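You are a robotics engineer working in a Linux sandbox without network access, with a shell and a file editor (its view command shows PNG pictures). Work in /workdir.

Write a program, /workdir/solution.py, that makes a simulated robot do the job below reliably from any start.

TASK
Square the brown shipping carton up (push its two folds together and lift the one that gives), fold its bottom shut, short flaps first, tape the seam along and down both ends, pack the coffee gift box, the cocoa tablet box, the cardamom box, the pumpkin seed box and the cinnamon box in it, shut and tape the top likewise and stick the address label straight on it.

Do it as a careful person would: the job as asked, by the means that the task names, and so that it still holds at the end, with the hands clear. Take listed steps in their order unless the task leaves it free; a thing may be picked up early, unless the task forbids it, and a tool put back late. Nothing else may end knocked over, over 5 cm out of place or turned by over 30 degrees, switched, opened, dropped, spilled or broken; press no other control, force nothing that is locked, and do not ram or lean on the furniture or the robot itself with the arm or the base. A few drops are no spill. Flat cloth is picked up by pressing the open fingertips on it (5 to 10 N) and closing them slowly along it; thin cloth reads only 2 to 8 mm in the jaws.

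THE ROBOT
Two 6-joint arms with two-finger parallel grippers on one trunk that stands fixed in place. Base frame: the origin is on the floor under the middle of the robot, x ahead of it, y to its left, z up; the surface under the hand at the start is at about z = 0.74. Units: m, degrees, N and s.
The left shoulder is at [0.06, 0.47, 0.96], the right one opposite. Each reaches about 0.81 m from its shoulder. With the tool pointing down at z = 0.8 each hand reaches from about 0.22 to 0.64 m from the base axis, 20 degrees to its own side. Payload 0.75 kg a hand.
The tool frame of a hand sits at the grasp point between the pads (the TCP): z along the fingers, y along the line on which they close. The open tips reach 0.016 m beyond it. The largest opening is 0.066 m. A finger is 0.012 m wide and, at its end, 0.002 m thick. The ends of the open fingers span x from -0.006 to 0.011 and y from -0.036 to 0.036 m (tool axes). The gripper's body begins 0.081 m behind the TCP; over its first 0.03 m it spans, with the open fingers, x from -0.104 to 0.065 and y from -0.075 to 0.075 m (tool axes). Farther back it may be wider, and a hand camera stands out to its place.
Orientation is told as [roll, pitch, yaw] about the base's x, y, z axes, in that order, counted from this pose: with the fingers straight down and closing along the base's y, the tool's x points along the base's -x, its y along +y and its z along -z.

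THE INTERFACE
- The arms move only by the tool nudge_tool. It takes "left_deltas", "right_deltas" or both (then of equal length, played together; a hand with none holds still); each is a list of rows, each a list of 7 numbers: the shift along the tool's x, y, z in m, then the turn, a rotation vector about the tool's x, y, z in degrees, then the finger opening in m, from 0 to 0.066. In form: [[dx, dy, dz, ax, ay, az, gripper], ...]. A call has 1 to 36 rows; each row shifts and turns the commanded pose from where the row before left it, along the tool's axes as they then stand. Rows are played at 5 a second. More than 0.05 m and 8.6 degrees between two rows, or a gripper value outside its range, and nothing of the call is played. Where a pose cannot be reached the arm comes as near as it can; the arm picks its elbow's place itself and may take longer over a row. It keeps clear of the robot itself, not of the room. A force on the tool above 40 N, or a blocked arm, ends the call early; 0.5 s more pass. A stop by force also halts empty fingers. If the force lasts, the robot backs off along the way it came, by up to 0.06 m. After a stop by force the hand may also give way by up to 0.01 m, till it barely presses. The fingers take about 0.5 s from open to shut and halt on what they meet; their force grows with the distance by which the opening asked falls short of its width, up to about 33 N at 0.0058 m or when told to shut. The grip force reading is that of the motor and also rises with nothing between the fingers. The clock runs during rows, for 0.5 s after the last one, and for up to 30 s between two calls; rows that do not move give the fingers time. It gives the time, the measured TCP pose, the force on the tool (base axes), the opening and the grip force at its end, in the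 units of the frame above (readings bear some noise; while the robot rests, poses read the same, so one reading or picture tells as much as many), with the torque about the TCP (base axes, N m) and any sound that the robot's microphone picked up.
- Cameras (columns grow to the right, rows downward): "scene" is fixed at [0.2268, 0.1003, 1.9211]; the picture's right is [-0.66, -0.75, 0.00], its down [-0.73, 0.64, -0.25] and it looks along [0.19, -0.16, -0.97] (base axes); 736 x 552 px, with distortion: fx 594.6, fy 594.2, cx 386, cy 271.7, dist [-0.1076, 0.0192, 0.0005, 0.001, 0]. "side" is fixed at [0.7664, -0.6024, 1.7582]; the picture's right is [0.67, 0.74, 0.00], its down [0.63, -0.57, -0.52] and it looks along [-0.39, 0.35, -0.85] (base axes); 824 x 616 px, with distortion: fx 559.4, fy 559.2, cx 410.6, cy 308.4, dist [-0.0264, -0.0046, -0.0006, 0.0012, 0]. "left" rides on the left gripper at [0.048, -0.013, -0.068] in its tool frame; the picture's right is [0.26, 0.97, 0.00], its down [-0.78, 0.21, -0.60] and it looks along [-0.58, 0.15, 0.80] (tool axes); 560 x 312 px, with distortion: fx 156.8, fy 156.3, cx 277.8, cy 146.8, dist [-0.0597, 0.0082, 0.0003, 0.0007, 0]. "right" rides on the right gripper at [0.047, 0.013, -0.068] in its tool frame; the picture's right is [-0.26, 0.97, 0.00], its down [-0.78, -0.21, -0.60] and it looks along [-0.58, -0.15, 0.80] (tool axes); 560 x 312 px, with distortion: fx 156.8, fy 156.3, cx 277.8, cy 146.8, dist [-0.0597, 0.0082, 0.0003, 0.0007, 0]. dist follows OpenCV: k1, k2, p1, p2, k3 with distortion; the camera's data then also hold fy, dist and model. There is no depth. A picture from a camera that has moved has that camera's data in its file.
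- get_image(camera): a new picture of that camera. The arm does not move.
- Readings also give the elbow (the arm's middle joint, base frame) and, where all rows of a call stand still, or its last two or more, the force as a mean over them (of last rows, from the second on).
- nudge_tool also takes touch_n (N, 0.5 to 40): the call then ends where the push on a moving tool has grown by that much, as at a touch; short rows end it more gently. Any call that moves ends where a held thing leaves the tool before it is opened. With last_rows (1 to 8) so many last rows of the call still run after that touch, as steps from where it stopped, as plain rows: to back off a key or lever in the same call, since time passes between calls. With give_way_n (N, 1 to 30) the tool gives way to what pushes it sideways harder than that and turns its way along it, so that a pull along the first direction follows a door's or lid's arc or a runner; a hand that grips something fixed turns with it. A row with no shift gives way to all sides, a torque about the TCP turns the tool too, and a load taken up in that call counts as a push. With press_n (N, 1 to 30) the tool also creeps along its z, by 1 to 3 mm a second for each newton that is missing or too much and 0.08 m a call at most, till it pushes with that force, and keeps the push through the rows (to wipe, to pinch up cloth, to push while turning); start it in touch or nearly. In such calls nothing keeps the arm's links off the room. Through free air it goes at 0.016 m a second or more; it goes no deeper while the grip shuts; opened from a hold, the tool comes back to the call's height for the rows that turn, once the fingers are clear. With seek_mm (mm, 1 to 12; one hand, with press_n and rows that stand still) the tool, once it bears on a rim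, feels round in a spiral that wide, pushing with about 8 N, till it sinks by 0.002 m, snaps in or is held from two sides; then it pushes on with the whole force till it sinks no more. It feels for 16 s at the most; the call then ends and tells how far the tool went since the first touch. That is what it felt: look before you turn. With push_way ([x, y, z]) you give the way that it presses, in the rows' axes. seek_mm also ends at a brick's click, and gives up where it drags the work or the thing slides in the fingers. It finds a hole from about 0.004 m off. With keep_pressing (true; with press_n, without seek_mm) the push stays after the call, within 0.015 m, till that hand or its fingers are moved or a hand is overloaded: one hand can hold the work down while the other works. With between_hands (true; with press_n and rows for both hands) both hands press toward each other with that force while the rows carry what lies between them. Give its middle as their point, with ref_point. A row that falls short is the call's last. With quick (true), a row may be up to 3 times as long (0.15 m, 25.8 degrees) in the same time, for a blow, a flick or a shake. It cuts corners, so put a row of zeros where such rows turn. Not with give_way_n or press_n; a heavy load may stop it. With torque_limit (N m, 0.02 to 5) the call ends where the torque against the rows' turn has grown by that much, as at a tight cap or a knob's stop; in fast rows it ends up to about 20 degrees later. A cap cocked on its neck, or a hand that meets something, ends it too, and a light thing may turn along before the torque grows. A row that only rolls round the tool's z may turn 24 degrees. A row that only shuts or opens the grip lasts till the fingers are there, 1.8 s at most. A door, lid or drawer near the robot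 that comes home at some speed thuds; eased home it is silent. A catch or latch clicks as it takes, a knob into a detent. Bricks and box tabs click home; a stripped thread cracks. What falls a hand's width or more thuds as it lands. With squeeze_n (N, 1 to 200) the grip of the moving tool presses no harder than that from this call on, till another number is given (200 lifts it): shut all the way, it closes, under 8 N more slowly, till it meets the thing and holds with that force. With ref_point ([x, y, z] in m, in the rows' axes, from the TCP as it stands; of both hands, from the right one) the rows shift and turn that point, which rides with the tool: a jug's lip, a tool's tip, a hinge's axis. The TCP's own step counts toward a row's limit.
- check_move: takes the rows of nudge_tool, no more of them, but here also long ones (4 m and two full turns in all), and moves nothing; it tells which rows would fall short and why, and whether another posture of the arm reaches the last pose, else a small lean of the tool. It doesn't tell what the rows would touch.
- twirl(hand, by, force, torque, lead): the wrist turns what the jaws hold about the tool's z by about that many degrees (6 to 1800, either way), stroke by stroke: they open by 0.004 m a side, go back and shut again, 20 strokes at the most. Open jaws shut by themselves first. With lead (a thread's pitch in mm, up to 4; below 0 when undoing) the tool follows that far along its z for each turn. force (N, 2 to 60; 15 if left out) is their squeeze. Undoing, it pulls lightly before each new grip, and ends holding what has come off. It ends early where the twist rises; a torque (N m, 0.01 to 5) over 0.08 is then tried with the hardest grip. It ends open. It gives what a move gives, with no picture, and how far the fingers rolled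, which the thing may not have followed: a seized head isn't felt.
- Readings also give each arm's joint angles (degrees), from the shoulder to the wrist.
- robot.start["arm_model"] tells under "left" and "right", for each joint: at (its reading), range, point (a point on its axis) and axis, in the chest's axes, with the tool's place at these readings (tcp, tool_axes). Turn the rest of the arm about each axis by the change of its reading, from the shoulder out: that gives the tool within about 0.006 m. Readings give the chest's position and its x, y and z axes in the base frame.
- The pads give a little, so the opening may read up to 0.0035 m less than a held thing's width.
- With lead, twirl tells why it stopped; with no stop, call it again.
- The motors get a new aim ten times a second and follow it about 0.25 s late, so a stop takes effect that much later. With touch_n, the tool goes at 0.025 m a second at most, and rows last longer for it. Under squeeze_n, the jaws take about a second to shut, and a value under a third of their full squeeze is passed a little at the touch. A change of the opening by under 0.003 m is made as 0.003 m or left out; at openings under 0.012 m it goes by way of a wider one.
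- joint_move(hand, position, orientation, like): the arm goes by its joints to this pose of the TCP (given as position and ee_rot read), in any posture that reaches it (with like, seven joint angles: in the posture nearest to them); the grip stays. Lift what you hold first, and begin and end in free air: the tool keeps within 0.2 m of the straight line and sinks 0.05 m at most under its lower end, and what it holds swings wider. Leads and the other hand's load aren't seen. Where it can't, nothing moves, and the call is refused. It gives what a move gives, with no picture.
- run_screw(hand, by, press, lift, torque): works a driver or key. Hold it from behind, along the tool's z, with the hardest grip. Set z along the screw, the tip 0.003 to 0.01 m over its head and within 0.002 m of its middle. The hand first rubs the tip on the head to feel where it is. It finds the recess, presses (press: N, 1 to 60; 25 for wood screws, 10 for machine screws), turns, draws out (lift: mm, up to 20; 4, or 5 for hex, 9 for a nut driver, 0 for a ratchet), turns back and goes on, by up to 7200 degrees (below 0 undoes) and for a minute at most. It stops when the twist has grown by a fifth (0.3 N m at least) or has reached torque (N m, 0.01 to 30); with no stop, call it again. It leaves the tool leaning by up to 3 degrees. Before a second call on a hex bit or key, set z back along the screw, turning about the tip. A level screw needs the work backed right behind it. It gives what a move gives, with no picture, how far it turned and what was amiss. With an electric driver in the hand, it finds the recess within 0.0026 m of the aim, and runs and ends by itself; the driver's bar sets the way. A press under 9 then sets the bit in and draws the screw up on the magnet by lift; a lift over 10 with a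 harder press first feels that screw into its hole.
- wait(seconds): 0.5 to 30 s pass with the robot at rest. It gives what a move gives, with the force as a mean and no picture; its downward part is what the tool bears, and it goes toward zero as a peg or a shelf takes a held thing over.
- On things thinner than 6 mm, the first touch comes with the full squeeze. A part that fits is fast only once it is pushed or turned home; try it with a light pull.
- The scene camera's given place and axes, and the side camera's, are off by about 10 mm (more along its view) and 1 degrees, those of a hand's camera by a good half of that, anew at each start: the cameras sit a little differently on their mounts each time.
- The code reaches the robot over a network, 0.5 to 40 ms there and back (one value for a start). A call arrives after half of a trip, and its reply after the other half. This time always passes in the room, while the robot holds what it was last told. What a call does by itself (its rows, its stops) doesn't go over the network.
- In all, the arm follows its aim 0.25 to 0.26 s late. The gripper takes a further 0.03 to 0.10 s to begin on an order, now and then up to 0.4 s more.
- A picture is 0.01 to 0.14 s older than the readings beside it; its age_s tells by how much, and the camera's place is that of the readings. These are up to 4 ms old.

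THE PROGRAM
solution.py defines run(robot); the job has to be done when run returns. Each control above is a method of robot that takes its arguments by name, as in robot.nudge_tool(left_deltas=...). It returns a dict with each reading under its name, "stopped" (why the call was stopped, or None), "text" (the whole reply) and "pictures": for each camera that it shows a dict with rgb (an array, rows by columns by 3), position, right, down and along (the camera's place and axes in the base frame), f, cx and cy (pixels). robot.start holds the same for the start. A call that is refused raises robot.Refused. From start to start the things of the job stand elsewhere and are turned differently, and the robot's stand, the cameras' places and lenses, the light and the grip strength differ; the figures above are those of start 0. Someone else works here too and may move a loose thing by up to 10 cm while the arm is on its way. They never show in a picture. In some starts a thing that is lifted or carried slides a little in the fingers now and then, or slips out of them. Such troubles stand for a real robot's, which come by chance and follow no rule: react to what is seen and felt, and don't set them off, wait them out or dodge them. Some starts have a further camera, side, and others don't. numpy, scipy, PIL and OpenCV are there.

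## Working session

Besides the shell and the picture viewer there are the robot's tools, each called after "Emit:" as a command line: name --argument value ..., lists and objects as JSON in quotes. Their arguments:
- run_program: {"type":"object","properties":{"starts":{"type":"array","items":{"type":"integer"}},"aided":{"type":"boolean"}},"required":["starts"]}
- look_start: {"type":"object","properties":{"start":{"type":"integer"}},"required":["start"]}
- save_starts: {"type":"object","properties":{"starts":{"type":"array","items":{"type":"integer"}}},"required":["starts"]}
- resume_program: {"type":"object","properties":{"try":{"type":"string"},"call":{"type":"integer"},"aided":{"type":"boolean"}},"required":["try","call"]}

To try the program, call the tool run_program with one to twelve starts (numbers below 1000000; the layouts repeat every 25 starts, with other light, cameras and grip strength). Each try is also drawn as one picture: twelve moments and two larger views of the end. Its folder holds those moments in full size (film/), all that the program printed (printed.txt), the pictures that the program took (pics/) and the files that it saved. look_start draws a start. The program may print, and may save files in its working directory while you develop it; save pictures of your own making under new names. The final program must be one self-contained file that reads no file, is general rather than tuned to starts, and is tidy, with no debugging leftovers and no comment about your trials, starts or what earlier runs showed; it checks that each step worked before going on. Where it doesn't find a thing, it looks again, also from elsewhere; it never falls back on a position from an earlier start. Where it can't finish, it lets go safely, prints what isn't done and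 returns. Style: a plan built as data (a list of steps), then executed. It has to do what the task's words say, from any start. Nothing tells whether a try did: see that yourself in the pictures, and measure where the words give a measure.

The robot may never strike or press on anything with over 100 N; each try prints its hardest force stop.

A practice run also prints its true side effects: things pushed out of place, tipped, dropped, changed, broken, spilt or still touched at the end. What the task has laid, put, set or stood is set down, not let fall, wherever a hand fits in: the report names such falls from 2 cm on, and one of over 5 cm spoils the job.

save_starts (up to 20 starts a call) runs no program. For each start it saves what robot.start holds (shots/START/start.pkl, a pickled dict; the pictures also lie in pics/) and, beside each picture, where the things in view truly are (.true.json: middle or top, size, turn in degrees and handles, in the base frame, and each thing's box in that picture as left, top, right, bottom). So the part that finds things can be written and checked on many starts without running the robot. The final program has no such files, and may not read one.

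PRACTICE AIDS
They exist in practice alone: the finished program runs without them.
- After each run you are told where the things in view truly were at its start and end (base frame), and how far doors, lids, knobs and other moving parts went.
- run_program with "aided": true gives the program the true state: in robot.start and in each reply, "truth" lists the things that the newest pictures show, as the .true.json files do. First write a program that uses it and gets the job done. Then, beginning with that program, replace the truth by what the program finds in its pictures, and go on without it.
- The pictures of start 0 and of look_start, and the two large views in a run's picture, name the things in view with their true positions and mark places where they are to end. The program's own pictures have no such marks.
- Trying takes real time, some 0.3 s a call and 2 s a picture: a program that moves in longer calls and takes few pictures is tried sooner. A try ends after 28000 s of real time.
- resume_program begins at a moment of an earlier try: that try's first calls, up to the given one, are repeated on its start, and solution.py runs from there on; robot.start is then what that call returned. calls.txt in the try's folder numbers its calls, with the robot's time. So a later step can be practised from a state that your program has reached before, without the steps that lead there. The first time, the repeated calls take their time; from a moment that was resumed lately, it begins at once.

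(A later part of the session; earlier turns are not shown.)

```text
start 6010: the program ran to its end; ended at 1079 s after 464 calls; force stops 0; side effects: none; picture: runs/139_start6010/film.png
truly, at the start (base frame, m): coffee gift box middle [0.365, 0.181, 0.76], turned -94.0 degrees; brown shipping carton inside top [0.425, 0.015, 0.828], turned -90.0 degrees; cocoa tablet box middle [0.34, 0.333, 0.758], turned -121.0 degrees; cardamom box middle [0.456, 0.371, 0.755], turned -172.0 degrees; pumpkin seed box middle [0.327, -0.562, 0.756], turned -43.0 degrees; cinnamon box middle [0.535, -0.588, 0.754], turned 99.0 degrees; address label middle [0.58, 0.26, 0.815], turned -90.0 degrees; brown shipping carton left bottom flap middle [0.38, 0.05, 0.749], turned to 0.0 degrees (shut 90.0, open 0.0); brown shipping carton left wall middle [0.47, 0.05, 0.749], turned to 2.0 degrees (shut 90.0, open 0.0); brown shipping carton front bottom flap middle [0.376, 0.015, 0.742], turned to 0.0 degrees (shut 90.0, open 0.0); brown shipping carton back bottom flap middle [0.376, -0.155, 0.752], turned to 0.0 degrees (shut 90.0, open 0.0); brown shipping carton right bottom flap middle [0.38, -0.19, 0.745], turned to -0.0 degrees (shut 90.0, open 0.0); label feeder middle [0.606, 0.26, 0.777], turned -90.0 degrees; brown shipping carton left top flap middle [0.56, 0.05, 0.749], turned to 0.0 degrees (shut 90.0, open 0.0); brown shipping carton back wall middle [0.47, -0.155, 0.752], turned to 178.0 degrees (shut 90.0, open 0.0); brown shipping carton right wall middle [0.47, -0.19, 0.745], turned to 2.0 degrees (shut 90.0, open 0.0)
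truly, at the end (base frame, m): brown shipping carton middle [0.396, -0.143, 0.792], turned 156.0 degrees; coffee gift box middle [0.471, -0.13, 0.767], turned 72.0 degrees; brown shipping carton inside top [0.431, -0.063, 0.748], turned 156.0 degrees; cocoa tablet box middle [0.363, -0.085, 0.765], turned -113.0 degrees; cardamom box middle [0.402, -0.006, 0.762], turned -113.0 degrees; pumpkin seed box middle [0.503, -0.041, 0.763], turned 67.0 degrees; cinnamon box middle [0.498, -0.058, 0.793], turned 73.0 degrees; address label middle [0.451, -0.028, 0.845], turned -114.0 degrees
truly, parts that move: brown shipping carton left bottom flap turns from 90 (shut) to 0 (open) degrees: 0 at the start, -1.2 to 172 on the way, 89.7 at the end; brown shipping carton left wall turns from 90 (shut) to 0 (open) degrees: 2 at the start, 2 to 135 on the way, 92 at the end; brown shipping carton front bottom flap turns from 90 (shut) to 0 (open) degrees: 0 at the start, -1.3 to 90.3 on the way, 90 at the end; brown shipping carton back bottom flap turns from 90 (shut) to 0 (open) degrees: 0 at the start, -5.6 to 90.3 on the way, 90 at the end; brown shipping carton right bottom flap turns from 90 (shut) to 0 (open) degrees: -0 at the start, -0.9 to 172 on the way, 89.8 at the end; brown shipping carton left top flap turns from 90 (shut) to 0 (open) degrees: 0 at the start, -1.3 to 104.2 on the way, 90 at the end; brown shipping carton back wall turns from 90 (shut) to 0 (open) degrees: 178 at the start, 45 to 178 on the way, 87.9 at the end; brown shipping carton right wall turns from 90 (shut) to 0 (open) degrees: 2 at the start, 2 to 135 on the way, 92.1 at the end
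The carton is packed, taped and labelled.

start 6012: the program ran to its end; ended at 1081 s after 461 calls; force stops 0; side effects: none; picture: runs/139_start6012/film.png
truly, at the start (base frame, m): brown shipping carton middle [0.47, 0.165, 0.742], turned -90.0 degrees; coffee gift box middle [0.357, 0.344, 0.76], turned 16.0 degrees; brown shipping carton inside top [0.425, 0.165, 0.828], turned -90.0 degrees; cocoa tablet box middle [0.371, 0.611, 0.758], turned 53.0 degrees; cardamom box middle [0.412, 0.487, 0.755], turned -128.0 degrees; pumpkin seed box middle [0.323, -0.393, 0.756], turned -79.0 degrees; cinnamon box middle [0.589, -0.378, 0.754], turned -156.0 degrees; address label middle [0.58, 0.41, 0.815], turned -90.0 degrees; label feeder middle [0.606, 0.41, 0.777], turned -90.0 degrees; brown shipping carton back bottom flap middle [0.376, -0.005, 0.752], turned to 0.0 degrees (shut 90.0, open 0.0); brown shipping carton right bottom flap middle [0.38, -0.04, 0.745], turned to -0.0 degrees (shut 90.0, open 0.0); brown shipping carton left wall middle [0.47, 0.2, 0.749], turned to 2.0 degrees (shut 90.0, open 0.0); brown shipping carton left bottom flap middle [0.38, 0.2, 0.749], turned to 0.0 degrees (shut 90.0, open 0.0); brown shipping carton left top flap middle [0.56, 0.2, 0.749], turned to 0.0 degrees (shut 90.0, open 0.0); brown shipping carton back wall middle [0.47, -0.005, 0.752], turned to 178.0 degrees (shut 90.0, open 0.0); brown shipping carton front bottom flap middle [0.376, 0.165, 0.742], turned to 0.0 degrees (shut 90.0, open 0.0)
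truly, at the end (base frame, m): brown shipping carton middle [0.39, -0.116, 0.792], turned 161.0 degrees; coffee gift box middle [0.464, -0.103, 0.767], turned -105.0 degrees; brown shipping carton inside top [0.418, -0.034, 0.748], turned 161.0 degrees; cocoa tablet box middle [0.356, -0.065, 0.765], turned 72.0 degrees; cardamom box middle [0.394, 0.014, 0.762], turned -109.0 degrees; pumpkin seed box middle [0.491, -0.015, 0.763], turned 72.0 degrees; cinnamon box middle [0.485, -0.023, 0.793], turned -109.0 degrees; address label middle [0.434, 0.001, 0.845], turned -109.0 degrees
truly, parts that move: brown shipping carton back bottom flap turns from 90 (shut) to 0 (open) degrees: 0 at the start, -5.8 to 90.3 on the way, 90 at the end; brown shipping carton right bottom flap turns from 90 (shut) to 0 (open) degrees: -0 at the start, -1.5 to 172 on the way, 89.8 at the end; brown shipping carton left wall turns from 90 (shut) to 0 (open) degrees: 2 at the start, 2 to 135 on the way, 92 at the end; brown shipping carton left bottom flap turns from 90 (shut) to 0 (open) degrees: 0 at the start, -1 to 172 on the way, 89.7 at the end; brown shipping carton left top flap turns from 90 (shut) to 0 (open) degrees: 0 at the start, -1.3 to 108 on the way, 90 at the end; brown shipping carton back wall turns from 90 (shut) to 0 (open) degrees: 178 at the start, 45 to 178 on the way, 88 at the end; brown shipping carton front bottom flap turns from 90 (shut) to 0 (open) degrees: 0 at the start, -1.7 to 90.3 on the way, 90 at the end; brown shipping carton front top flap turns from 90 (shut) to 0 (open) degrees: 0 at the start, -9 to 90.3 on the way, 90.1 at the end
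The carton is packed, taped and labelled.

start 6015: the program ran to its end; ended at 1120 s after 481 calls; force stops 0; side effects: none; picture: runs/139_start6015/film.png
truly, at the start (base frame, m): coffee gift box middle [0.365, 0.305, 0.76], turned -90.0 degrees; brown shipping carton inside top [0.425, 0.115, 0.828], turned -90.0 degrees; cocoa tablet box middle [0.421, 0.382, 0.758], turned 91.0 degrees; cardamom box middle [0.312, 0.538, 0.755], turned 78.0 degrees; pumpkin seed box middle [0.354, -0.439, 0.756], turned -13.0 degrees; cinnamon box middle [0.477, -0.503, 0.754], turned 84.0 degrees; address label middle [0.58, 0.36, 0.815], turned -90.0 degrees; brown shipping carton back bottom flap middle [0.376, -0.055, 0.752], turned to 0.0 degrees (shut 90.0, open 0.0); brown shipping carton right bottom flap middle [0.38, -0.09, 0.745], turned to -0.0 degrees (shut 90.0, open 0.0); brown shipping carton back wall middle [0.47, -0.055, 0.752], turned to 178.0 degrees (shut 90.0, open 0.0); brown shipping carton right wall middle [0.47, -0.09, 0.745], turned to 2.0 degrees (shut 90.0, open 0.0); brown shipping carton front bottom flap middle [0.376, 0.115, 0.742], turned to 0.0 degrees (shut 90.0, open 0.0); brown shipping carton left bottom flap middle [0.38, 0.15, 0.749], turned to 0.0 degrees (shut 90.0, open 0.0); brown shipping carton back top flap middle [0.564, -0.055, 0.752], turned to 0.0 degrees (shut 90.0, open 0.0); brown shipping carton right top flap middle [0.56, -0.09, 0.745], turned to -0.0 degrees (shut 90.0, open 0.0); brown shipping carton left wall middle [0.47, 0.15, 0.749], turned to 2.0 degrees (shut 90.0, open 0.0)
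truly, at the end (base frame, m): brown shipping carton middle [0.392, -0.133, 0.792], turned 162.0 degrees; coffee gift box middle [0.463, -0.118, 0.767], turned 73.0 degrees; brown shipping carton inside top [0.419, -0.05, 0.748], turned 162.0 degrees; cocoa tablet box middle [0.354, -0.075, 0.765], turned 73.0 degrees; cardamom box middle [0.395, 0.006, 0.762], turned 73.0 degrees; pumpkin seed box middle [0.49, -0.025, 0.763], turned 73.0 degrees; cinnamon box middle [0.484, -0.032, 0.793], turned -106.0 degrees; address label middle [0.435, -0.013, 0.845], turned -107.0 degrees
truly, parts that move: brown shipping carton back bottom flap turns from 90 (shut) to 0 (open) degrees: 0 at the start, -4.4 to 90.4 on the way, 90 at the end; brown shipping carton right bottom flap turns from 90 (shut) to 0 (open) degrees: -0 at the start, -0.7 to 172 on the way, 89.8 at the end; brown shipping carton back wall turns from 90 (shut) to 0 (open) degrees: 178 at the start, 45 to 178 on the way, 88 at the end; brown shipping carton right wall turns from 90 (shut) to 0 (open) degrees: 2 at the start, 2 to 135 on the way, 92 at the end; brown shipping carton front bottom flap turns from 90 (shut) to 0 (open) degrees: 0 at the start, -1 to 90.3 on the way, 90 at the end; brown shipping carton left bottom flap turns from 90 (shut) to 0 (open) degrees: 0 at the start, -1.3 to 172 on the way, 89.7 at the end; brown shipping carton back top flap turns from 90 (shut) to 0 (open) degrees: 0 at the start, -2.5 to 90.3 on the way, 90.3 at the end; brown shipping carton right top flap turns from 90 (shut) to 0 (open) degrees: -0 at the start, -0 to 111 on the way, 90 at the end
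The carton is packed, taped and labelled.

start 6017: the program ran to its end; ended at 1091 s after 455 calls; force stops 0; side effects: none; picture: runs/139_start6017/film.png
truly, at the start (base frame, m): coffee gift box middle [0.452, 0.223, 0.76], turned 104.0 degrees; brown shipping carton inside top [0.446, 0.045, 0.828], turned -94.0 degrees; cocoa tablet box middle [0.379, 0.37, 0.758], turned 171.0 degrees; cardamom box middle [0.468, 0.445, 0.755], turned 178.0 degrees; pumpkin seed box middle [0.331, -0.456, 0.756], turned 93.0 degrees; cinnamon box middle [0.453, -0.439, 0.754], turned -101.0 degrees; address label middle [0.627, 0.302, 0.815], turned -119.0 degrees; brown shipping carton back bottom flap middle [0.386, -0.121, 0.752], turned to 0.0 degrees (shut 90.0, open 0.0); brown shipping carton right bottom flap middle [0.387, -0.156, 0.745], turned to -0.0 degrees (shut 90.0, open 0.0); brown shipping carton front bottom flap middle [0.397, 0.049, 0.742], turned to 0.0 degrees (shut 90.0, open 0.0); brown shipping carton left bottom flap middle [0.403, 0.083, 0.749], turned to 0.0 degrees (shut 90.0, open 0.0); brown shipping carton back wall middle [0.479, -0.127, 0.752], turned to 178.0 degrees (shut 90.0, open 0.0); brown shipping carton right wall middle [0.477, -0.162, 0.745], turned to 2.0 degrees (shut 90.0, open 0.0); brown shipping carton left wall middle [0.493, 0.077, 0.749], turned to 2.0 degrees (shut 90.0, open 0.0); brown shipping carton back top flap middle [0.573, -0.133, 0.752], turned to 0.0 degrees (shut 90.0, open 0.0); label feeder middle [0.65, 0.29, 0.777], turned -119.0 degrees
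truly, at the end (base frame, m): brown shipping carton middle [0.408, -0.142, 0.792], turned 159.0 degrees; coffee gift box middle [0.48, -0.127, 0.767], turned -108.0 degrees; brown shipping carton inside top [0.439, -0.061, 0.748], turned 159.0 degrees; cocoa tablet box middle [0.37, -0.085, 0.765], turned -111.0 degrees; cardamom box middle [0.412, -0.008, 0.762], turned 72.0 degrees; pumpkin seed box middle [0.508, -0.035, 0.763], turned -108.0 degrees; cinnamon box middle [0.504, -0.048, 0.793], turned 70.0 degrees; address label middle [0.457, -0.025, 0.845], turned -110.0 degrees
truly, parts that move: brown shipping carton back bottom flap turns from 90 (shut) to 0 (open) degrees: 0 at the start, -6.8 to 90.3 on the way, 90 at the end; brown shipping carton right bottom flap turns from 90 (shut) to 0 (open) degrees: -0 at the start, -0.7 to 172 on the way, 89.8 at the end; brown shipping carton front bottom flap turns from 90 (shut) to 0 (open) degrees: 0 at the start, -0.8 to 90.3 on the way, 90 at the end; brown shipping carton left bottom flap turns from 90 (shut) to 0 (open) degrees: 0 at the start, -1 to 172 on the way, 89.7 at the end; brown shipping carton back wall turns from 90 (shut) to 0 (open) degrees: 178 at the start, 45 to 178 on the way, 88 at the end; brown shipping carton right wall turns from 90 (shut) to 0 (open) degrees: 2 at the start, 2 to 135 on the way, 92 at the end; brown shipping carton left wall turns from 90 (shut) to 0 (open) degrees: 2 at the start, 2 to 135 on the way, 92 at the end; brown shipping carton back top flap turns from 90 (shut) to 0 (open) degrees: 0 at the start, -1.8 to 90.3 on the way, 90.1 at the end
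The carton is packed, taped and labelled.

start 6018: the program ran to its end; ended at 1107 s after 476 calls; force stops 0; side effects: none; picture: runs/139_start6018/film.png
truly, at the start (base frame, m): coffee gift box middle [0.374, 0.431, 0.76], turned 115.0 degrees; brown shipping carton inside top [0.425, 0.065, 0.828], turned -90.0 degrees; cocoa tablet box middle [0.344, 0.289, 0.758], turned 29.0 degrees; cardamom box middle [0.499, 0.476, 0.755], turned -13.0 degrees; pumpkin seed box middle [0.341, -0.486, 0.756], turned -132.0 degrees; cinnamon box middle [0.518, -0.547, 0.754], turned -114.0 degrees; address label middle [0.58, 0.31, 0.815], turned -90.0 degrees; brown shipping carton back bottom flap middle [0.376, -0.105, 0.752], turned to 0.0 degrees (shut 90.0, open 0.0); brown shipping carton right bottom flap middle [0.38, -0.14, 0.745], turned to -0.0 degrees (shut 90.0, open 0.0); brown shipping carton back wall middle [0.47, -0.105, 0.752], turned to 178.0 degrees (shut 90.0, open 0.0); brown shipping carton left bottom flap middle [0.38, 0.1, 0.749], turned to 0.0 degrees (shut 90.0, open 0.0); brown shipping carton right wall middle [0.47, -0.14, 0.745], turned to 2.0 degrees (shut 90.0, open 0.0); brown shipping carton front bottom flap middle [0.376, 0.065, 0.742], turned to 0.0 degrees (shut 90.0, open 0.0); brown shipping carton left wall middle [0.47, 0.1, 0.749], turned to 2.0 degrees (shut 90.0, open 0.0); brown shipping carton back top flap middle [0.564, -0.105, 0.752], turned to 0.0 degrees (shut 90.0, open 0.0); brown shipping carton right top flap middle [0.56, -0.14, 0.745], turned to -0.0 degrees (shut 90.0, open 0.0)
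truly, at the end (base frame, m): brown shipping carton middle [0.389, -0.15, 0.792], turned 156.0 degrees; coffee gift box middle [0.459, -0.136, 0.767], turned -117.0 degrees; brown shipping carton inside top [0.425, -0.071, 0.748], turned 156.0 degrees; cocoa tablet box middle [0.354, -0.086, 0.765], turned 68.0 degrees; pumpkin seed box middle [0.498, -0.052, 0.763], turned 68.0 degrees; cinnamon box middle [0.493, -0.061, 0.793], turned -111.0 degrees; address label middle [0.444, -0.036, 0.845], turned -114.0 degrees
truly, parts that move: brown shipping carton back bottom flap turns from 90 (shut) to 0 (open) degrees: 0 at the start, -4.9 to 90.3 on the way, 90 at the end; brown shipping carton right bottom flap turns from 90 (shut) to 0 (open) degrees: -0 at the start, -0.4 to 172 on the way, 89.7 at the end; brown shipping carton back wall turns from 90 (shut) to 0 (open) degrees: 178 at the start, 45 to 178 on the way, 87.9 at the end; brown shipping carton left bottom flap turns from 90 (shut) to 0 (open) degrees: 0 at the start, -0.4 to 172 on the way, 89.7 at the end; brown shipping carton right wall turns from 90 (shut) to 0 (open) degrees: 2 at the start, 2 to 135 on the way, 92.1 at the end; brown shipping carton front bottom flap turns from 90 (shut) to 0 (open) degrees: 0 at the start, -1.6 to 90.4 on the way, 90 at the end; brown shipping carton left wall turns from 90 (shut) to 0 (open) degrees: 2 at the start, 2 to 135 on the way, 92.1 at the end; brown shipping carton back top flap turns from 90 (shut) to 0 (open) degrees: 0 at the start, -1.4 to 90.3 on the way, 90.2 at the end
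The carton is packed, taped and labelled.
```

```bash
cd /workdir && cp solution.py tmp/solution_139.py && cat tools/ends.py | head -30 && python tools/ends.py 139 0 6 && cp tmp/m.png tmp/m1.png && python tools/ends.py 139 6 12
```

```text
"""ends.py RUN first last: per try, the tape's tails (bottom near/far, top near/far), the packed carton and the last scene picture"""
import sys,glob,os,re,json,cv2,numpy as np
runs=[r for k in sys.argv[1].split(',') for r in sorted(glob.glob('/workdir/runs/%s_start*'%k))][int(sys.argv[2]):int(sys.argv[3])]
only=len(sys.argv)>4; rows=[]; S=130
for r in runs:
    P={(int(f.split('_')[0]),f.split('_')[1][:-4]) for f in os.listdir(r+'/pics') if f.endswith('.png')}
    im=lambda n,c:cv2.imread('%s/pics/%03d_%s.png'%(r,n,c))
    checks=[n for n,c in sorted(P) if c=='left' and (n+1,'right') in P and (n-1,'scene') not in P and any((n-k,'scene') in P for k in (2,3,4)) and n>100]
    def crop(n,c): return cv2.resize(im(n,c)[115:255,160:340] if c=='left' else im(n,c)[115:255,210:390],(160,S))
    def top(n,half=0.17):
        j=json.load(open('%s/pics/%03d_scene.json'%(r,n))); x=im(n,'scene'); d=np.array([.42,-.03,.82])-j['position']; z=d@j['along']
        u,v=j['cx']+j['f']*(d@j['right'])/z,j['cy']+j['f']*(d@j['down'])/z; k=j['f']*half/z; h=S/2
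        return cv2.warpAffine(x,np.array([[h/k,0,h-u*h/k],[0,h/k,h-v*h/k]]),(S,S),flags=cv2.INTER_CUBIC)
    scenes=sorted(n for n,c in P if c=='scene'); pre=[n for n in scenes if checks and n<checks[-1]]
    lone=[n for n,c in sorted(P) if c=='right' and (n-1,'left') not in P and checks and n<checks[-1]]
    three=[n for n in pre if (n+1,'left') in P and (n+2,'right') in P]
    packed=[n for n in three if n>max(m for m in lone if m<three[-1])][0] if three else scenes[-1]
    if only: row=cv2.resize(im(packed+2,'right')[0:312,120:440],(200,195))
    else:
        row=[crop(n+k,c) for n in ([checks[0],checks[-1]] if checks else []) for k,c in ((0,'left'),(1,'right'))]
        row=np.hstack(row+[np.zeros((S,160,3),np.uint8)]*(4-len(row))+[top(packed),top(scenes[-1])])
    if only: S=200; row=top(packed,0.15)
    cv2.putText(row,r[-4:]+('' if only else ' '+str(checks)),(4,14),0,.45,(255,255,255),2); rows.append(row)
if only: rows+=[0*rows[0]]*(-len(rows)%6); rows=[np.hstack(rows[i:i+6]) for i in range(0,len(rows),6)]
cv2.imwrite('/workdir/tmp/m.png',np.vstack(rows))
```

View /workdir/tmp/m1.png

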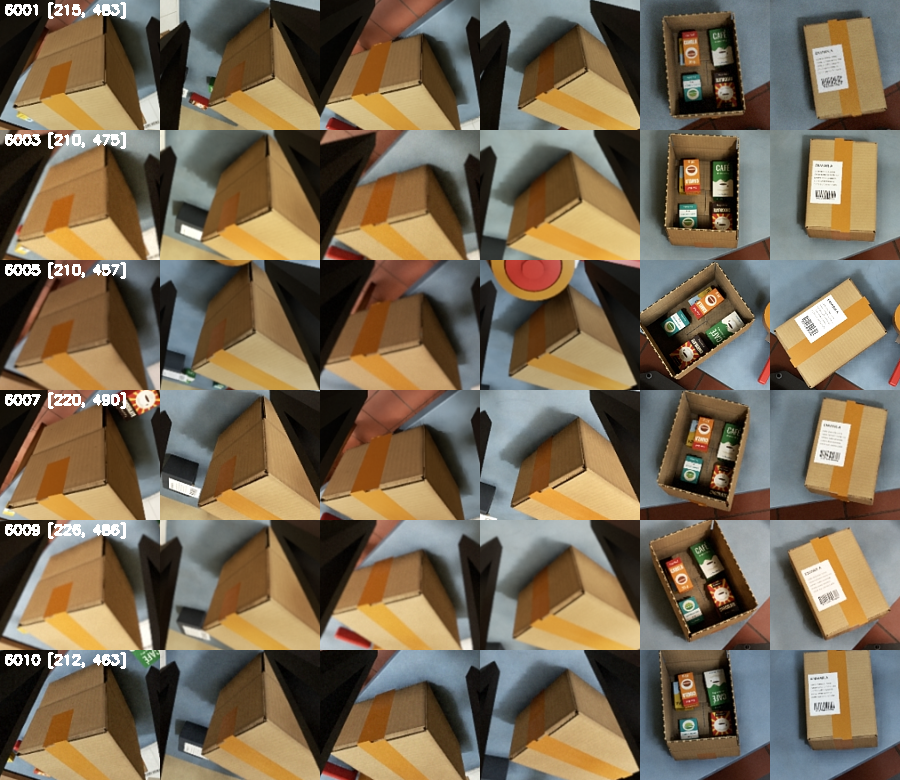

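View /workdir/tmp/m.png

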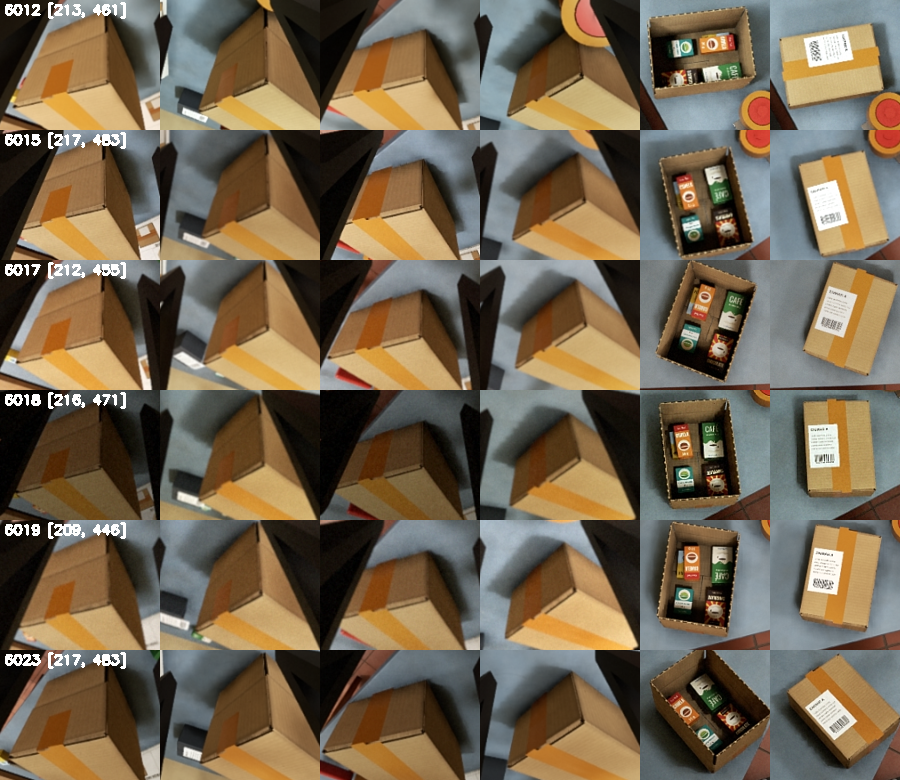

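Emit:
run_program --starts '[6020,6021,6024,70011,70036,70061,70002,70004,70008,70013,70016,70022]'

```text
start 6020: the program ran to its end; ended at 1089 s after 474 calls; force stops 0; side effects: none; picture: runs/140_start6020/film.png
truly, at the start (base frame, m): coffee gift box middle [0.381, 0.304, 0.76], turned -93.0 degrees; brown shipping carton inside top [0.425, 0.115, 0.828], turned -90.0 degrees; cocoa tablet box middle [0.365, 0.39, 0.758], turned -90.0 degrees; cardamom box middle [0.564, 0.488, 0.755], turned 156.0 degrees; pumpkin seed box middle [0.386, -0.456, 0.756], turned -98.0 degrees; cinnamon box middle [0.561, -0.448, 0.754], turned 89.0 degrees; address label middle [0.58, 0.36, 0.815], turned -90.0 degrees; brown shipping carton back bottom flap middle [0.376, -0.055, 0.752], turned to 0.0 degrees (shut 90.0, open 0.0); brown shipping carton left bottom flap middle [0.38, 0.15, 0.749], turned to 0.0 degrees (shut 90.0, open 0.0); brown shipping carton right bottom flap middle [0.38, -0.09, 0.745], turned to -0.0 degrees (shut 90.0, open 0.0); brown shipping carton left wall middle [0.47, 0.15, 0.749], turned to 2.0 degrees (shut 90.0, open 0.0); brown shipping carton front bottom flap middle [0.376, 0.115, 0.742], turned to 0.0 degrees (shut 90.0, open 0.0); brown shipping carton back wall middle [0.47, -0.055, 0.752], turned to 178.0 degrees (shut 90.0, open 0.0); brown shipping carton right wall middle [0.47, -0.09, 0.745], turned to 2.0 degrees (shut 90.0, open 0.0); label feeder middle [0.606, 0.36, 0.777], turned -90.0 degrees; brown shipping carton left top flap middle [0.56, 0.15, 0.749], turned to 0.0 degrees (shut 90.0, open 0.0)
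truly, at the end (base frame, m): brown shipping carton middle [0.406, -0.146, 0.792], turned 163.0 degrees; coffee gift box middle [0.473, -0.127, 0.767], turned 77.0 degrees; brown shipping carton inside top [0.431, -0.062, 0.748], turned 163.0 degrees; cocoa tablet box middle [0.365, -0.094, 0.765], turned -105.0 degrees; cardamom box middle [0.403, -0.013, 0.762], turned 75.0 degrees; pumpkin seed box middle [0.496, -0.035, 0.763], turned 75.0 degrees; cinnamon box middle [0.495, -0.049, 0.793], turned 78.0 degrees; address label middle [0.447, -0.024, 0.845], turned -107.0 degrees
truly, parts that move: brown shipping carton back bottom flap turns from 90 (shut) to 0 (open) degrees: 0 at the start, -5.9 to 90.4 on the way, 90 at the end; brown shipping carton left bottom flap turns from 90 (shut) to 0 (open) degrees: 0 at the start, -0.5 to 172 on the way, 89.7 at the end; brown shipping carton right bottom flap turns from 90 (shut) to 0 (open) degrees: -0 at the start, -0.2 to 172 on the way, 89.7 at the end; brown shipping carton left wall turns from 90 (shut) to 0 (open) degrees: 2 at the start, 2 to 135 on the way, 92 at the end; brown shipping carton front bottom flap turns from 90 (shut) to 0 (open) degrees: 0 at the start, -1.1 to 90.4 on the way, 90 at the end; brown shipping carton back wall turns from 90 (shut) to 0 (open) degrees: 178 at the start, 45 to 178 on the way, 88 at the end; brown shipping carton right wall turns from 90 (shut) to 0 (open) degrees: 2 at the start, 2 to 135 on the way, 92 at the end; brown shipping carton left top flap turns from 90 (shut) to 0 (open) degrees: 0 at the start, -1.4 to 107 on the way, 89.9 at the end
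The carton is packed, taped and labelled.

start 6021: the program ran to its end; ended at 1091 s after 464 calls; force stops 0; side effects: none; picture: runs/140_start6021/film.png
truly, at the start (base frame, m): coffee gift box middle [0.366, 0.616, 0.76], turned 128.0 degrees; brown shipping carton inside top [0.425, 0.165, 0.828], turned -90.0 degrees; cocoa tablet box middle [0.543, 0.53, 0.758], turned 120.0 degrees; cardamom box middle [0.441, 0.321, 0.755], turned -99.0 degrees; pumpkin seed box middle [0.384, -0.411, 0.756], turned -163.0 degrees; cinnamon box middle [0.597, -0.351, 0.754], turned 107.0 degrees; address label middle [0.58, 0.41, 0.815], turned -90.0 degrees; brown shipping carton back bottom flap middle [0.376, -0.005, 0.752], turned to 0.0 degrees (shut 90.0, open 0.0); brown shipping carton right bottom flap middle [0.38, -0.04, 0.745], turned to -0.0 degrees (shut 90.0, open 0.0); brown shipping carton back wall middle [0.47, -0.005, 0.752], turned to 178.0 degrees (shut 90.0, open 0.0); brown shipping carton front bottom flap middle [0.376, 0.165, 0.742], turned to 0.0 degrees (shut 90.0, open 0.0); brown shipping carton right wall middle [0.47, -0.04, 0.745], turned to 2.0 degrees (shut 90.0, open 0.0); brown shipping carton left bottom flap middle [0.38, 0.2, 0.749], turned to 0.0 degrees (shut 90.0, open 0.0); brown shipping carton left wall middle [0.47, 0.2, 0.749], turned to 2.0 degrees (shut 90.0, open 0.0); brown shipping carton back top flap middle [0.564, -0.005, 0.752], turned to 0.0 degrees (shut 90.0, open 0.0); brown shipping carton right top flap middle [0.56, -0.04, 0.745], turned to -0.0 degrees (shut 90.0, open 0.0)
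truly, at the end (base frame, m): brown shipping carton middle [0.393, -0.118, 0.792], turned 159.0 degrees; coffee gift box middle [0.462, -0.103, 0.767], turned -107.0 degrees; brown shipping carton inside top [0.423, -0.037, 0.748], turned 159.0 degrees; cocoa tablet box middle [0.356, -0.06, 0.765], turned 69.0 degrees; cardamom box middle [0.396, 0.019, 0.762], turned -111.0 degrees; pumpkin seed box middle [0.491, -0.016, 0.763], turned 71.0 degrees; cinnamon box middle [0.488, -0.029, 0.793], turned 75.0 degrees; address label middle [0.442, 0.0, 0.845], turned -110.0 degrees
truly, parts that move: brown shipping carton back bottom flap turns from 90 (shut) to 0 (open) degrees: 0 at the start, -6.7 to 90.3 on the way, 90 at the end; brown shipping carton right bottom flap turns from 90 (shut) to 0 (open) degrees: -0 at the start, -0.9 to 172 on the way, 89.7 at the end; brown shipping carton back wall turns from 90 (shut) to 0 (open) degrees: 178 at the start, 45 to 178 on the way, 88 at the end; brown shipping carton front bottom flap turns from 90 (shut) to 0 (open) degrees: 0 at the start, -1.7 to 90.3 on the way, 90 at the end; brown shipping carton right wall turns from 90 (shut) to 0 (open) degrees: 2 at the start, 2 to 135 on the way, 92 at the end; brown shipping carton left bottom flap turns from 90 (shut) to 0 (open) degrees: 0 at the start, -1.3 to 172 on the way, 89.7 at the end; brown shipping carton left wall turns from 90 (shut) to 0 (open) degrees: 2 at the start, 2 to 135 on the way, 92 at the end; brown shipping carton back top flap turns from 90 (shut) to 0 (open) degrees: 0 at the start, -2.2 to 90.3 on the way, 90.1 at the end
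The carton is packed, taped and labelled.

start 6024: the program ran to its end; ended at 1092 s after 470 calls; force stops 0; side effects: none; picture: runs/140_start6024/film.png
truly, at the start (base frame, m): coffee gift box middle [0.361, 0.523, 0.76], turned 86.0 degrees; brown shipping carton inside top [0.425, 0.165, 0.828], turned -90.0 degrees; cocoa tablet box middle [0.346, 0.417, 0.758], turned 104.0 degrees; cardamom box middle [0.471, 0.377, 0.755], turned 26.0 degrees; pumpkin seed box middle [0.446, -0.381, 0.756], turned -139.0 degrees; cinnamon box middle [0.549, -0.369, 0.754], turned -143.0 degrees; address label middle [0.58, 0.41, 0.815], turned -90.0 degrees; label feeder middle [0.606, 0.41, 0.777], turned -90.0 degrees; brown shipping carton left bottom flap middle [0.38, 0.2, 0.749], turned to 0.0 degrees (shut 90.0, open 0.0); brown shipping carton left wall middle [0.47, 0.2, 0.749], turned to 2.0 degrees (shut 90.0, open 0.0); brown shipping carton front bottom flap middle [0.376, 0.165, 0.742], turned to 0.0 degrees (shut 90.0, open 0.0); brown shipping carton left top flap middle [0.56, 0.2, 0.749], turned to 0.0 degrees (shut 90.0, open 0.0); brown shipping carton front top flap middle [0.564, 0.165, 0.742], turned to 0.0 degrees (shut 90.0, open 0.0); red tape gun middle [0.479, -0.228, 0.769], turned 5.0 degrees
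truly, at the end (base frame, m): brown shipping carton middle [0.399, -0.13, 0.792], turned 159.0 degrees; coffee gift box middle [0.471, -0.123, 0.767], turned -107.0 degrees; brown shipping carton inside top [0.431, -0.049, 0.748], turned 159.0 degrees; cocoa tablet box middle [0.362, -0.068, 0.765], turned 71.0 degrees; cardamom box middle [0.408, 0.004, 0.762], turned 67.0 degrees; pumpkin seed box middle [0.503, -0.035, 0.763], turned -114.0 degrees; cinnamon box middle [0.496, -0.035, 0.793], turned -111.0 degrees; address label middle [0.448, -0.014, 0.845], turned -111.0 degrees
truly, parts that move: brown shipping carton left bottom flap turns from 90 (shut) to 0 (open) degrees: 0 at the start, -0.6 to 172 on the way, 89.8 at the end; brown shipping carton left wall turns from 90 (shut) to 0 (open) degrees: 2 at the start, 2 to 135 on the way, 92.1 at the end; brown shipping carton front bottom flap turns from 90 (shut) to 0 (open) degrees: 0 at the start, -1.4 to 90.3 on the way, 90 at the end; brown shipping carton left top flap turns from 90 (shut) to 0 (open) degrees: 0 at the start, -1.3 to 106.5 on the way, 89.8 at the end; brown shipping carton front top flap turns from 90 (shut) to 0 (open) degrees: 0 at the start, -5.7 to 90.3 on the way, 90.1 at the end; brown shipping carton back top flap turns from 90 (shut) to 0 (open) degrees: 0 at the start, -0.3 to 90.3 on the way, 90.1 at the end; brown shipping carton back wall turns from 90 (shut) to 0 (open) degrees: 178 at the start, 45 to 178 on the way, 87.9 at the end; brown shipping carton back bottom flap turns from 90 (shut) to 0 (open) degrees: 0 at the start, -7 to 90.4 on the way, 90 at the end
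The carton is packed, taped and labelled.

start 70011: the program ran to its end; ended at 1341 s after 582 calls; force stops 1, the hardest at 40 N; side effects: none; picture: runs/140_start70011/film.png
truly, at the start (base frame, m): coffee gift box middle [0.41, 0.563, 0.76], turned 61.0 degrees; brown shipping carton inside top [0.303, 0.176, 0.828], turned -88.0 degrees; cocoa tablet box middle [0.394, 0.373, 0.758], turned -125.0 degrees; cardamom box middle [0.296, 0.504, 0.755], turned -51.0 degrees; pumpkin seed box middle [0.347, -0.315, 0.756], turned 26.0 degrees; cinnamon box middle [0.487, -0.362, 0.754], turned -65.0 degrees; address label middle [0.62, 0.387, 0.815], turned -88.0 degrees; brown shipping carton back bottom flap middle [0.26, 0.004, 0.752], turned to 0.0 degrees (shut 90.0, open 0.0); brown shipping carton right bottom flap middle [0.266, -0.031, 0.745], turned to -0.0 degrees (shut 90.0, open 0.0); brown shipping carton back wall middle [0.354, 0.008, 0.752], turned to 178.0 degrees (shut 90.0, open 0.0); brown shipping carton right wall middle [0.355, -0.028, 0.745], turned to 2.0 degrees (shut 90.0, open 0.0); brown shipping carton back top flap middle [0.448, 0.011, 0.752], turned to 0.0 degrees (shut 90.0, open 0.0); brown shipping carton right top flap middle [0.445, -0.024, 0.745], turned to -0.0 degrees (shut 90.0, open 0.0); brown shipping carton front bottom flap middle [0.254, 0.174, 0.742], turned to 0.0 degrees (shut 90.0, open 0.0); brown shipping carton left bottom flap middle [0.256, 0.209, 0.749], turned to 0.0 degrees (shut 90.0, open 0.0); brown shipping carton left wall middle [0.346, 0.212, 0.749], turned to 2.0 degrees (shut 90.0, open 0.0)
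truly, at the end (base frame, m): brown shipping carton middle [0.352, -0.063, 0.792], turned 159.0 degrees; coffee gift box middle [0.423, -0.047, 0.767], turned -104.0 degrees; brown shipping carton inside top [0.384, 0.018, 0.748], turned 159.0 degrees; cocoa tablet box middle [0.32, -0.001, 0.765], turned -112.0 degrees; cardamom box middle [0.372, 0.075, 0.762], turned -111.0 degrees; pumpkin seed box middle [0.454, 0.036, 0.763], turned 69.0 degrees; cinnamon box middle [0.447, 0.029, 0.793], turned 72.0 degrees; address label middle [0.4, 0.054, 0.845], turned -111.0 degrees
truly, parts that move: brown shipping carton back bottom flap turns from 90 (shut) to 0 (open) degrees: 0 at the start, -8.3 to 90.3 on the way, 90 at the end; brown shipping carton right bottom flap turns from 90 (shut) to 0 (open) degrees: -0 at the start, -3.4 to 171.7 on the way, 89.7 at the end; brown shipping carton back wall turns from 90 (shut) to 0 (open) degrees: 178 at the start, 45 to 178 on the way, 88.1 at the end; brown shipping carton right wall turns from 90 (shut) to 0 (open) degrees: 2 at the start, 2 to 135 on the way, 91.9 at the end; brown shipping carton back top flap turns from 90 (shut) to 0 (open) degrees: 0 at the start, -1 to 90.3 on the way, 90.3 at the end; brown shipping carton right top flap turns from 90 (shut) to 0 (open) degrees: -0 at the start, -0 to 108.3 on the way, 90 at the end; brown shipping carton front bottom flap turns from 90 (shut) to 0 (open) degrees: 0 at the start, -4.1 to 90.3 on the way, 90 at the end; brown shipping carton left bottom flap turns from 90 (shut) to 0 (open) degrees: 0 at the start, -1.7 to 172 on the way, 89.7 at the end
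Trouble: the carton is not where it was
Trouble: the pumpkin seed box is not between the fingers
The carton is packed, taped and labelled.

start 70036: the program ran to its end; ended at 1142 s after 491 calls; force stops 0; side effects: none; picture: runs/140_start70036/film.png
truly, at the start (base frame, m): brown shipping carton middle [0.347, 0.177, 0.742], turned -88.0 degrees; coffee gift box middle [0.41, 0.563, 0.76], turned 61.0 degrees; brown shipping carton inside top [0.303, 0.176, 0.828], turned -88.0 degrees; cocoa tablet box middle [0.394, 0.373, 0.758], turned -125.0 degrees; cardamom box middle [0.296, 0.504, 0.755], turned -51.0 degrees; pumpkin seed box middle [0.347, -0.315, 0.756], turned 26.0 degrees; cinnamon box middle [0.487, -0.362, 0.754], turned -65.0 degrees; address label middle [0.62, 0.387, 0.815], turned -88.0 degrees; brown shipping carton back bottom flap middle [0.26, 0.004, 0.752], turned to 0.0 degrees (shut 90.0, open 0.0); brown shipping carton back wall middle [0.354, 0.008, 0.752], turned to 178.0 degrees (shut 90.0, open 0.0); brown shipping carton right bottom flap middle [0.266, -0.031, 0.745], turned to -0.0 degrees (shut 90.0, open 0.0); brown shipping carton right wall middle [0.355, -0.028, 0.745], turned to 2.0 degrees (shut 90.0, open 0.0); brown shipping carton back top flap middle [0.448, 0.011, 0.752], turned to 0.0 degrees (shut 90.0, open 0.0); brown shipping carton front bottom flap middle [0.254, 0.174, 0.742], turned to 0.0 degrees (shut 90.0, open 0.0); brown shipping carton right top flap middle [0.445, -0.024, 0.745], turned to -0.0 degrees (shut 90.0, open 0.0); brown shipping carton left bottom flap middle [0.256, 0.209, 0.749], turned to 0.0 degrees (shut 90.0, open 0.0)
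truly, at the end (base frame, m): brown shipping carton middle [0.33, -0.062, 0.792], turned 152.0 degrees; coffee gift box middle [0.401, -0.062, 0.767], turned -114.0 degrees; brown shipping carton inside top [0.37, 0.015, 0.748], turned 152.0 degrees; cocoa tablet box middle [0.299, 0.0, 0.765], turned -116.0 degrees; cardamom box middle [0.353, 0.075, 0.762], turned -118.0 degrees; pumpkin seed box middle [0.444, 0.022, 0.763], turned -118.0 degrees; cinnamon box middle [0.44, 0.021, 0.793], turned 63.0 degrees; address label middle [0.387, 0.046, 0.845], turned -118.0 degrees
truly, parts that move: brown shipping carton back bottom flap turns from 90 (shut) to 0 (open) degrees: 0 at the start, -6.7 to 90.4 on the way, 90 at the end; brown shipping carton back wall turns from 90 (shut) to 0 (open) degrees: 178 at the start, 45 to 178 on the way, 88 at the end; brown shipping carton right bottom flap turns from 90 (shut) to 0 (open) degrees: -0 at the start, -0.7 to 172 on the way, 89.8 at the end; brown shipping carton right wall turns from 90 (shut) to 0 (open) degrees: 2 at the start, 2 to 135 on the way, 92 at the end; brown shipping carton back top flap turns from 90 (shut) to 0 (open) degrees: 0 at the start, -1.4 to 90.3 on the way, 90.3 at the end; brown shipping carton front bottom flap turns from 90 (shut) to 0 (open) degrees: 0 at the start, -1.1 to 90.3 on the way, 90 at the end; brown shipping carton right top flap turns from 90 (shut) to 0 (open) degrees: -0 at the start, -0 to 111.6 on the way, 90 at the end; brown shipping carton left bottom flap turns from 90 (shut) to 0 (open) degrees: 0 at the start, -1.8 to 172 on the way, 89.7 at the end
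The carton is packed, taped and labelled.

start 70061: the program ran to its end; ended at 1142 s after 500 calls; force stops 0; side effects: none; picture: runs/140_start70061/film.png
truly, at the start (base frame, m): brown shipping carton middle [0.347, 0.177, 0.742], turned -88.0 degrees; coffee gift box middle [0.41, 0.563, 0.76], turned 61.0 degrees; brown shipping carton inside top [0.303, 0.176, 0.828], turned -88.0 degrees; cocoa tablet box middle [0.394, 0.373, 0.758], turned -125.0 degrees; cardamom box middle [0.296, 0.504, 0.755], turned -51.0 degrees; pumpkin seed box middle [0.347, -0.315, 0.756], turned 26.0 degrees; cinnamon box middle [0.487, -0.362, 0.754], turned -65.0 degrees; address label middle [0.62, 0.387, 0.815], turned -88.0 degrees; brown shipping carton back bottom flap middle [0.26, 0.004, 0.752], turned to 0.0 degrees (shut 90.0, open 0.0); brown shipping carton back wall middle [0.354, 0.008, 0.752], turned to 178.0 degrees (shut 90.0, open 0.0); brown shipping carton right bottom flap middle [0.266, -0.031, 0.745], turned to -0.0 degrees (shut 90.0, open 0.0); brown shipping carton right wall middle [0.355, -0.028, 0.745], turned to 2.0 degrees (shut 90.0, open 0.0); brown shipping carton back top flap middle [0.448, 0.011, 0.752], turned to 0.0 degrees (shut 90.0, open 0.0); brown shipping carton right top flap middle [0.445, -0.024, 0.745], turned to -0.0 degrees (shut 90.0, open 0.0); label feeder middle [0.646, 0.388, 0.777], turned -88.0 degrees; brown shipping carton left top flap middle [0.436, 0.216, 0.749], turned to 0.0 degrees (shut 90.0, open 0.0)
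truly, at the end (base frame, m): brown shipping carton middle [0.366, -0.077, 0.792], turned 157.0 degrees; coffee gift box middle [0.434, -0.067, 0.767], turned -110.0 degrees; brown shipping carton inside top [0.4, 0.003, 0.748], turned 157.0 degrees; cocoa tablet box middle [0.332, -0.024, 0.765], turned -114.0 degrees; cardamom box middle [0.379, 0.053, 0.762], turned -111.0 degrees; pumpkin seed box middle [0.473, 0.021, 0.763], turned -111.0 degrees; cinnamon box middle [0.463, 0.007, 0.793], turned 70.0 degrees; address label middle [0.418, 0.036, 0.845], turned -113.0 degrees
truly, parts that move: brown shipping carton back bottom flap turns from 90 (shut) to 0 (open) degrees: 0 at the start, -5.3 to 90.3 on the way, 90 at the end; brown shipping carton back wall turns from 90 (shut) to 0 (open) degrees: 178 at the start, 45 to 178 on the way, 88.1 at the end; brown shipping carton right bottom flap turns from 90 (shut) to 0 (open) degrees: -0 at the start, -0.3 to 172 on the way, 89.8 at the end; brown shipping carton right wall turns from 90 (shut) to 0 (open) degrees: 2 at the start, 2 to 135 on the way, 91.9 at the end; brown shipping carton back top flap turns from 90 (shut) to 0 (open) degrees: 0 at the start, -1 to 90.3 on the way, 90.3 at the end; brown shipping carton right top flap turns from 90 (shut) to 0 (open) degrees: -0 at the start, -0 to 107.1 on the way, 90 at the end; brown shipping carton left top flap turns from 90 (shut) to 0 (open) degrees: 0 at the start, -1.3 to 109.8 on the way, 90 at the end; brown shipping carton front top flap turns from 90 (shut) to 0 (open) degrees: 0 at the start, -4.4 to 90.3 on the way, 90.1 at the end
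The carton is packed, taped and labelled.

start 70002: the program ran to its end; ended at 1128 s after 487 calls; force stops 0; side effects: none; picture: runs/140_start70002/film.png
truly, at the start (base frame, m): brown shipping carton middle [0.366, 0.089, 0.742], turned -73.0 degrees; coffee gift box middle [0.315, 0.504, 0.76], turned -21.0 degrees; brown shipping carton inside top [0.324, 0.075, 0.828], turned -73.0 degrees; cocoa tablet box middle [0.334, 0.319, 0.758], turned 65.0 degrees; cardamom box middle [0.447, 0.506, 0.755], turned 154.0 degrees; pumpkin seed box middle [0.375, -0.475, 0.756], turned 9.0 degrees; cinnamon box middle [0.662, -0.408, 0.754], turned -152.0 degrees; address label middle [0.55, 0.378, 0.815], turned -71.0 degrees; brown shipping carton left wall middle [0.356, 0.122, 0.749], turned to 2.0 degrees (shut 90.0, open 0.0); brown shipping carton left top flap middle [0.442, 0.149, 0.749], turned to 0.0 degrees (shut 90.0, open 0.0); brown shipping carton left bottom flap middle [0.27, 0.095, 0.749], turned to 0.0 degrees (shut 90.0, open 0.0); brown shipping carton front top flap middle [0.456, 0.117, 0.742], turned to 0.0 degrees (shut 90.0, open 0.0); brown shipping carton back bottom flap middle [0.328, -0.102, 0.752], turned to 0.0 degrees (shut 90.0, open 0.0); brown shipping carton front bottom flap middle [0.277, 0.06, 0.742], turned to 0.0 degrees (shut 90.0, open 0.0); brown shipping carton back wall middle [0.417, -0.074, 0.752], turned to 178.0 degrees (shut 90.0, open 0.0); label feeder middle [0.575, 0.387, 0.777], turned -71.0 degrees
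truly, at the end (base frame, m): brown shipping carton middle [0.342, -0.11, 0.792], turned 156.0 degrees; coffee gift box middle [0.41, -0.096, 0.767], turned 70.0 degrees; brown shipping carton inside top [0.377, -0.03, 0.748], turned 156.0 degrees; cocoa tablet box middle [0.309, -0.049, 0.765], turned 67.0 degrees; cardamom box middle [0.357, 0.026, 0.762], turned 68.0 degrees; pumpkin seed box middle [0.447, -0.012, 0.763], turned -112.0 degrees; cinnamon box middle [0.443, -0.018, 0.793], turned -116.0 degrees; address label middle [0.397, 0.002, 0.845], turned -114.0 degrees
truly, parts that move: brown shipping carton left wall turns from 90 (shut) to 0 (open) degrees: 2 at the start, 2 to 135 on the way, 91.9 at the end; brown shipping carton left top flap turns from 90 (shut) to 0 (open) degrees: 0 at the start, -1.4 to 106.7 on the way, 90 at the end; brown shipping carton left bottom flap turns from 90 (shut) to 0 (open) degrees: 0 at the start, -1.4 to 172 on the way, 89.7 at the end; brown shipping carton front top flap turns from 90 (shut) to 0 (open) degrees: 0 at the start, -4.9 to 90.3 on the way, 90.1 at the end; brown shipping carton back bottom flap turns from 90 (shut) to 0 (open) degrees: 0 at the start, -6.5 to 90.3 on the way, 90 at the end; brown shipping carton front bottom flap turns from 90 (shut) to 0 (open) degrees: 0 at the start, -1.1 to 90.3 on the way, 90 at the end; brown shipping carton back wall turns from 90 (shut) to 0 (open) degrees: 178 at the start, 45 to 178 on the way, 88 at the end; brown shipping carton back top flap turns from 90 (shut) to 0 (open) degrees: 0 at the start, -1.8 to 90.3 on the way, 90.3 at the end
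The carton is packed, taped and labelled.

start 70004: the program ran to its end; ended at 1114 s after 478 calls; force stops 0; side effects: none; picture: runs/140_start70004/film.png
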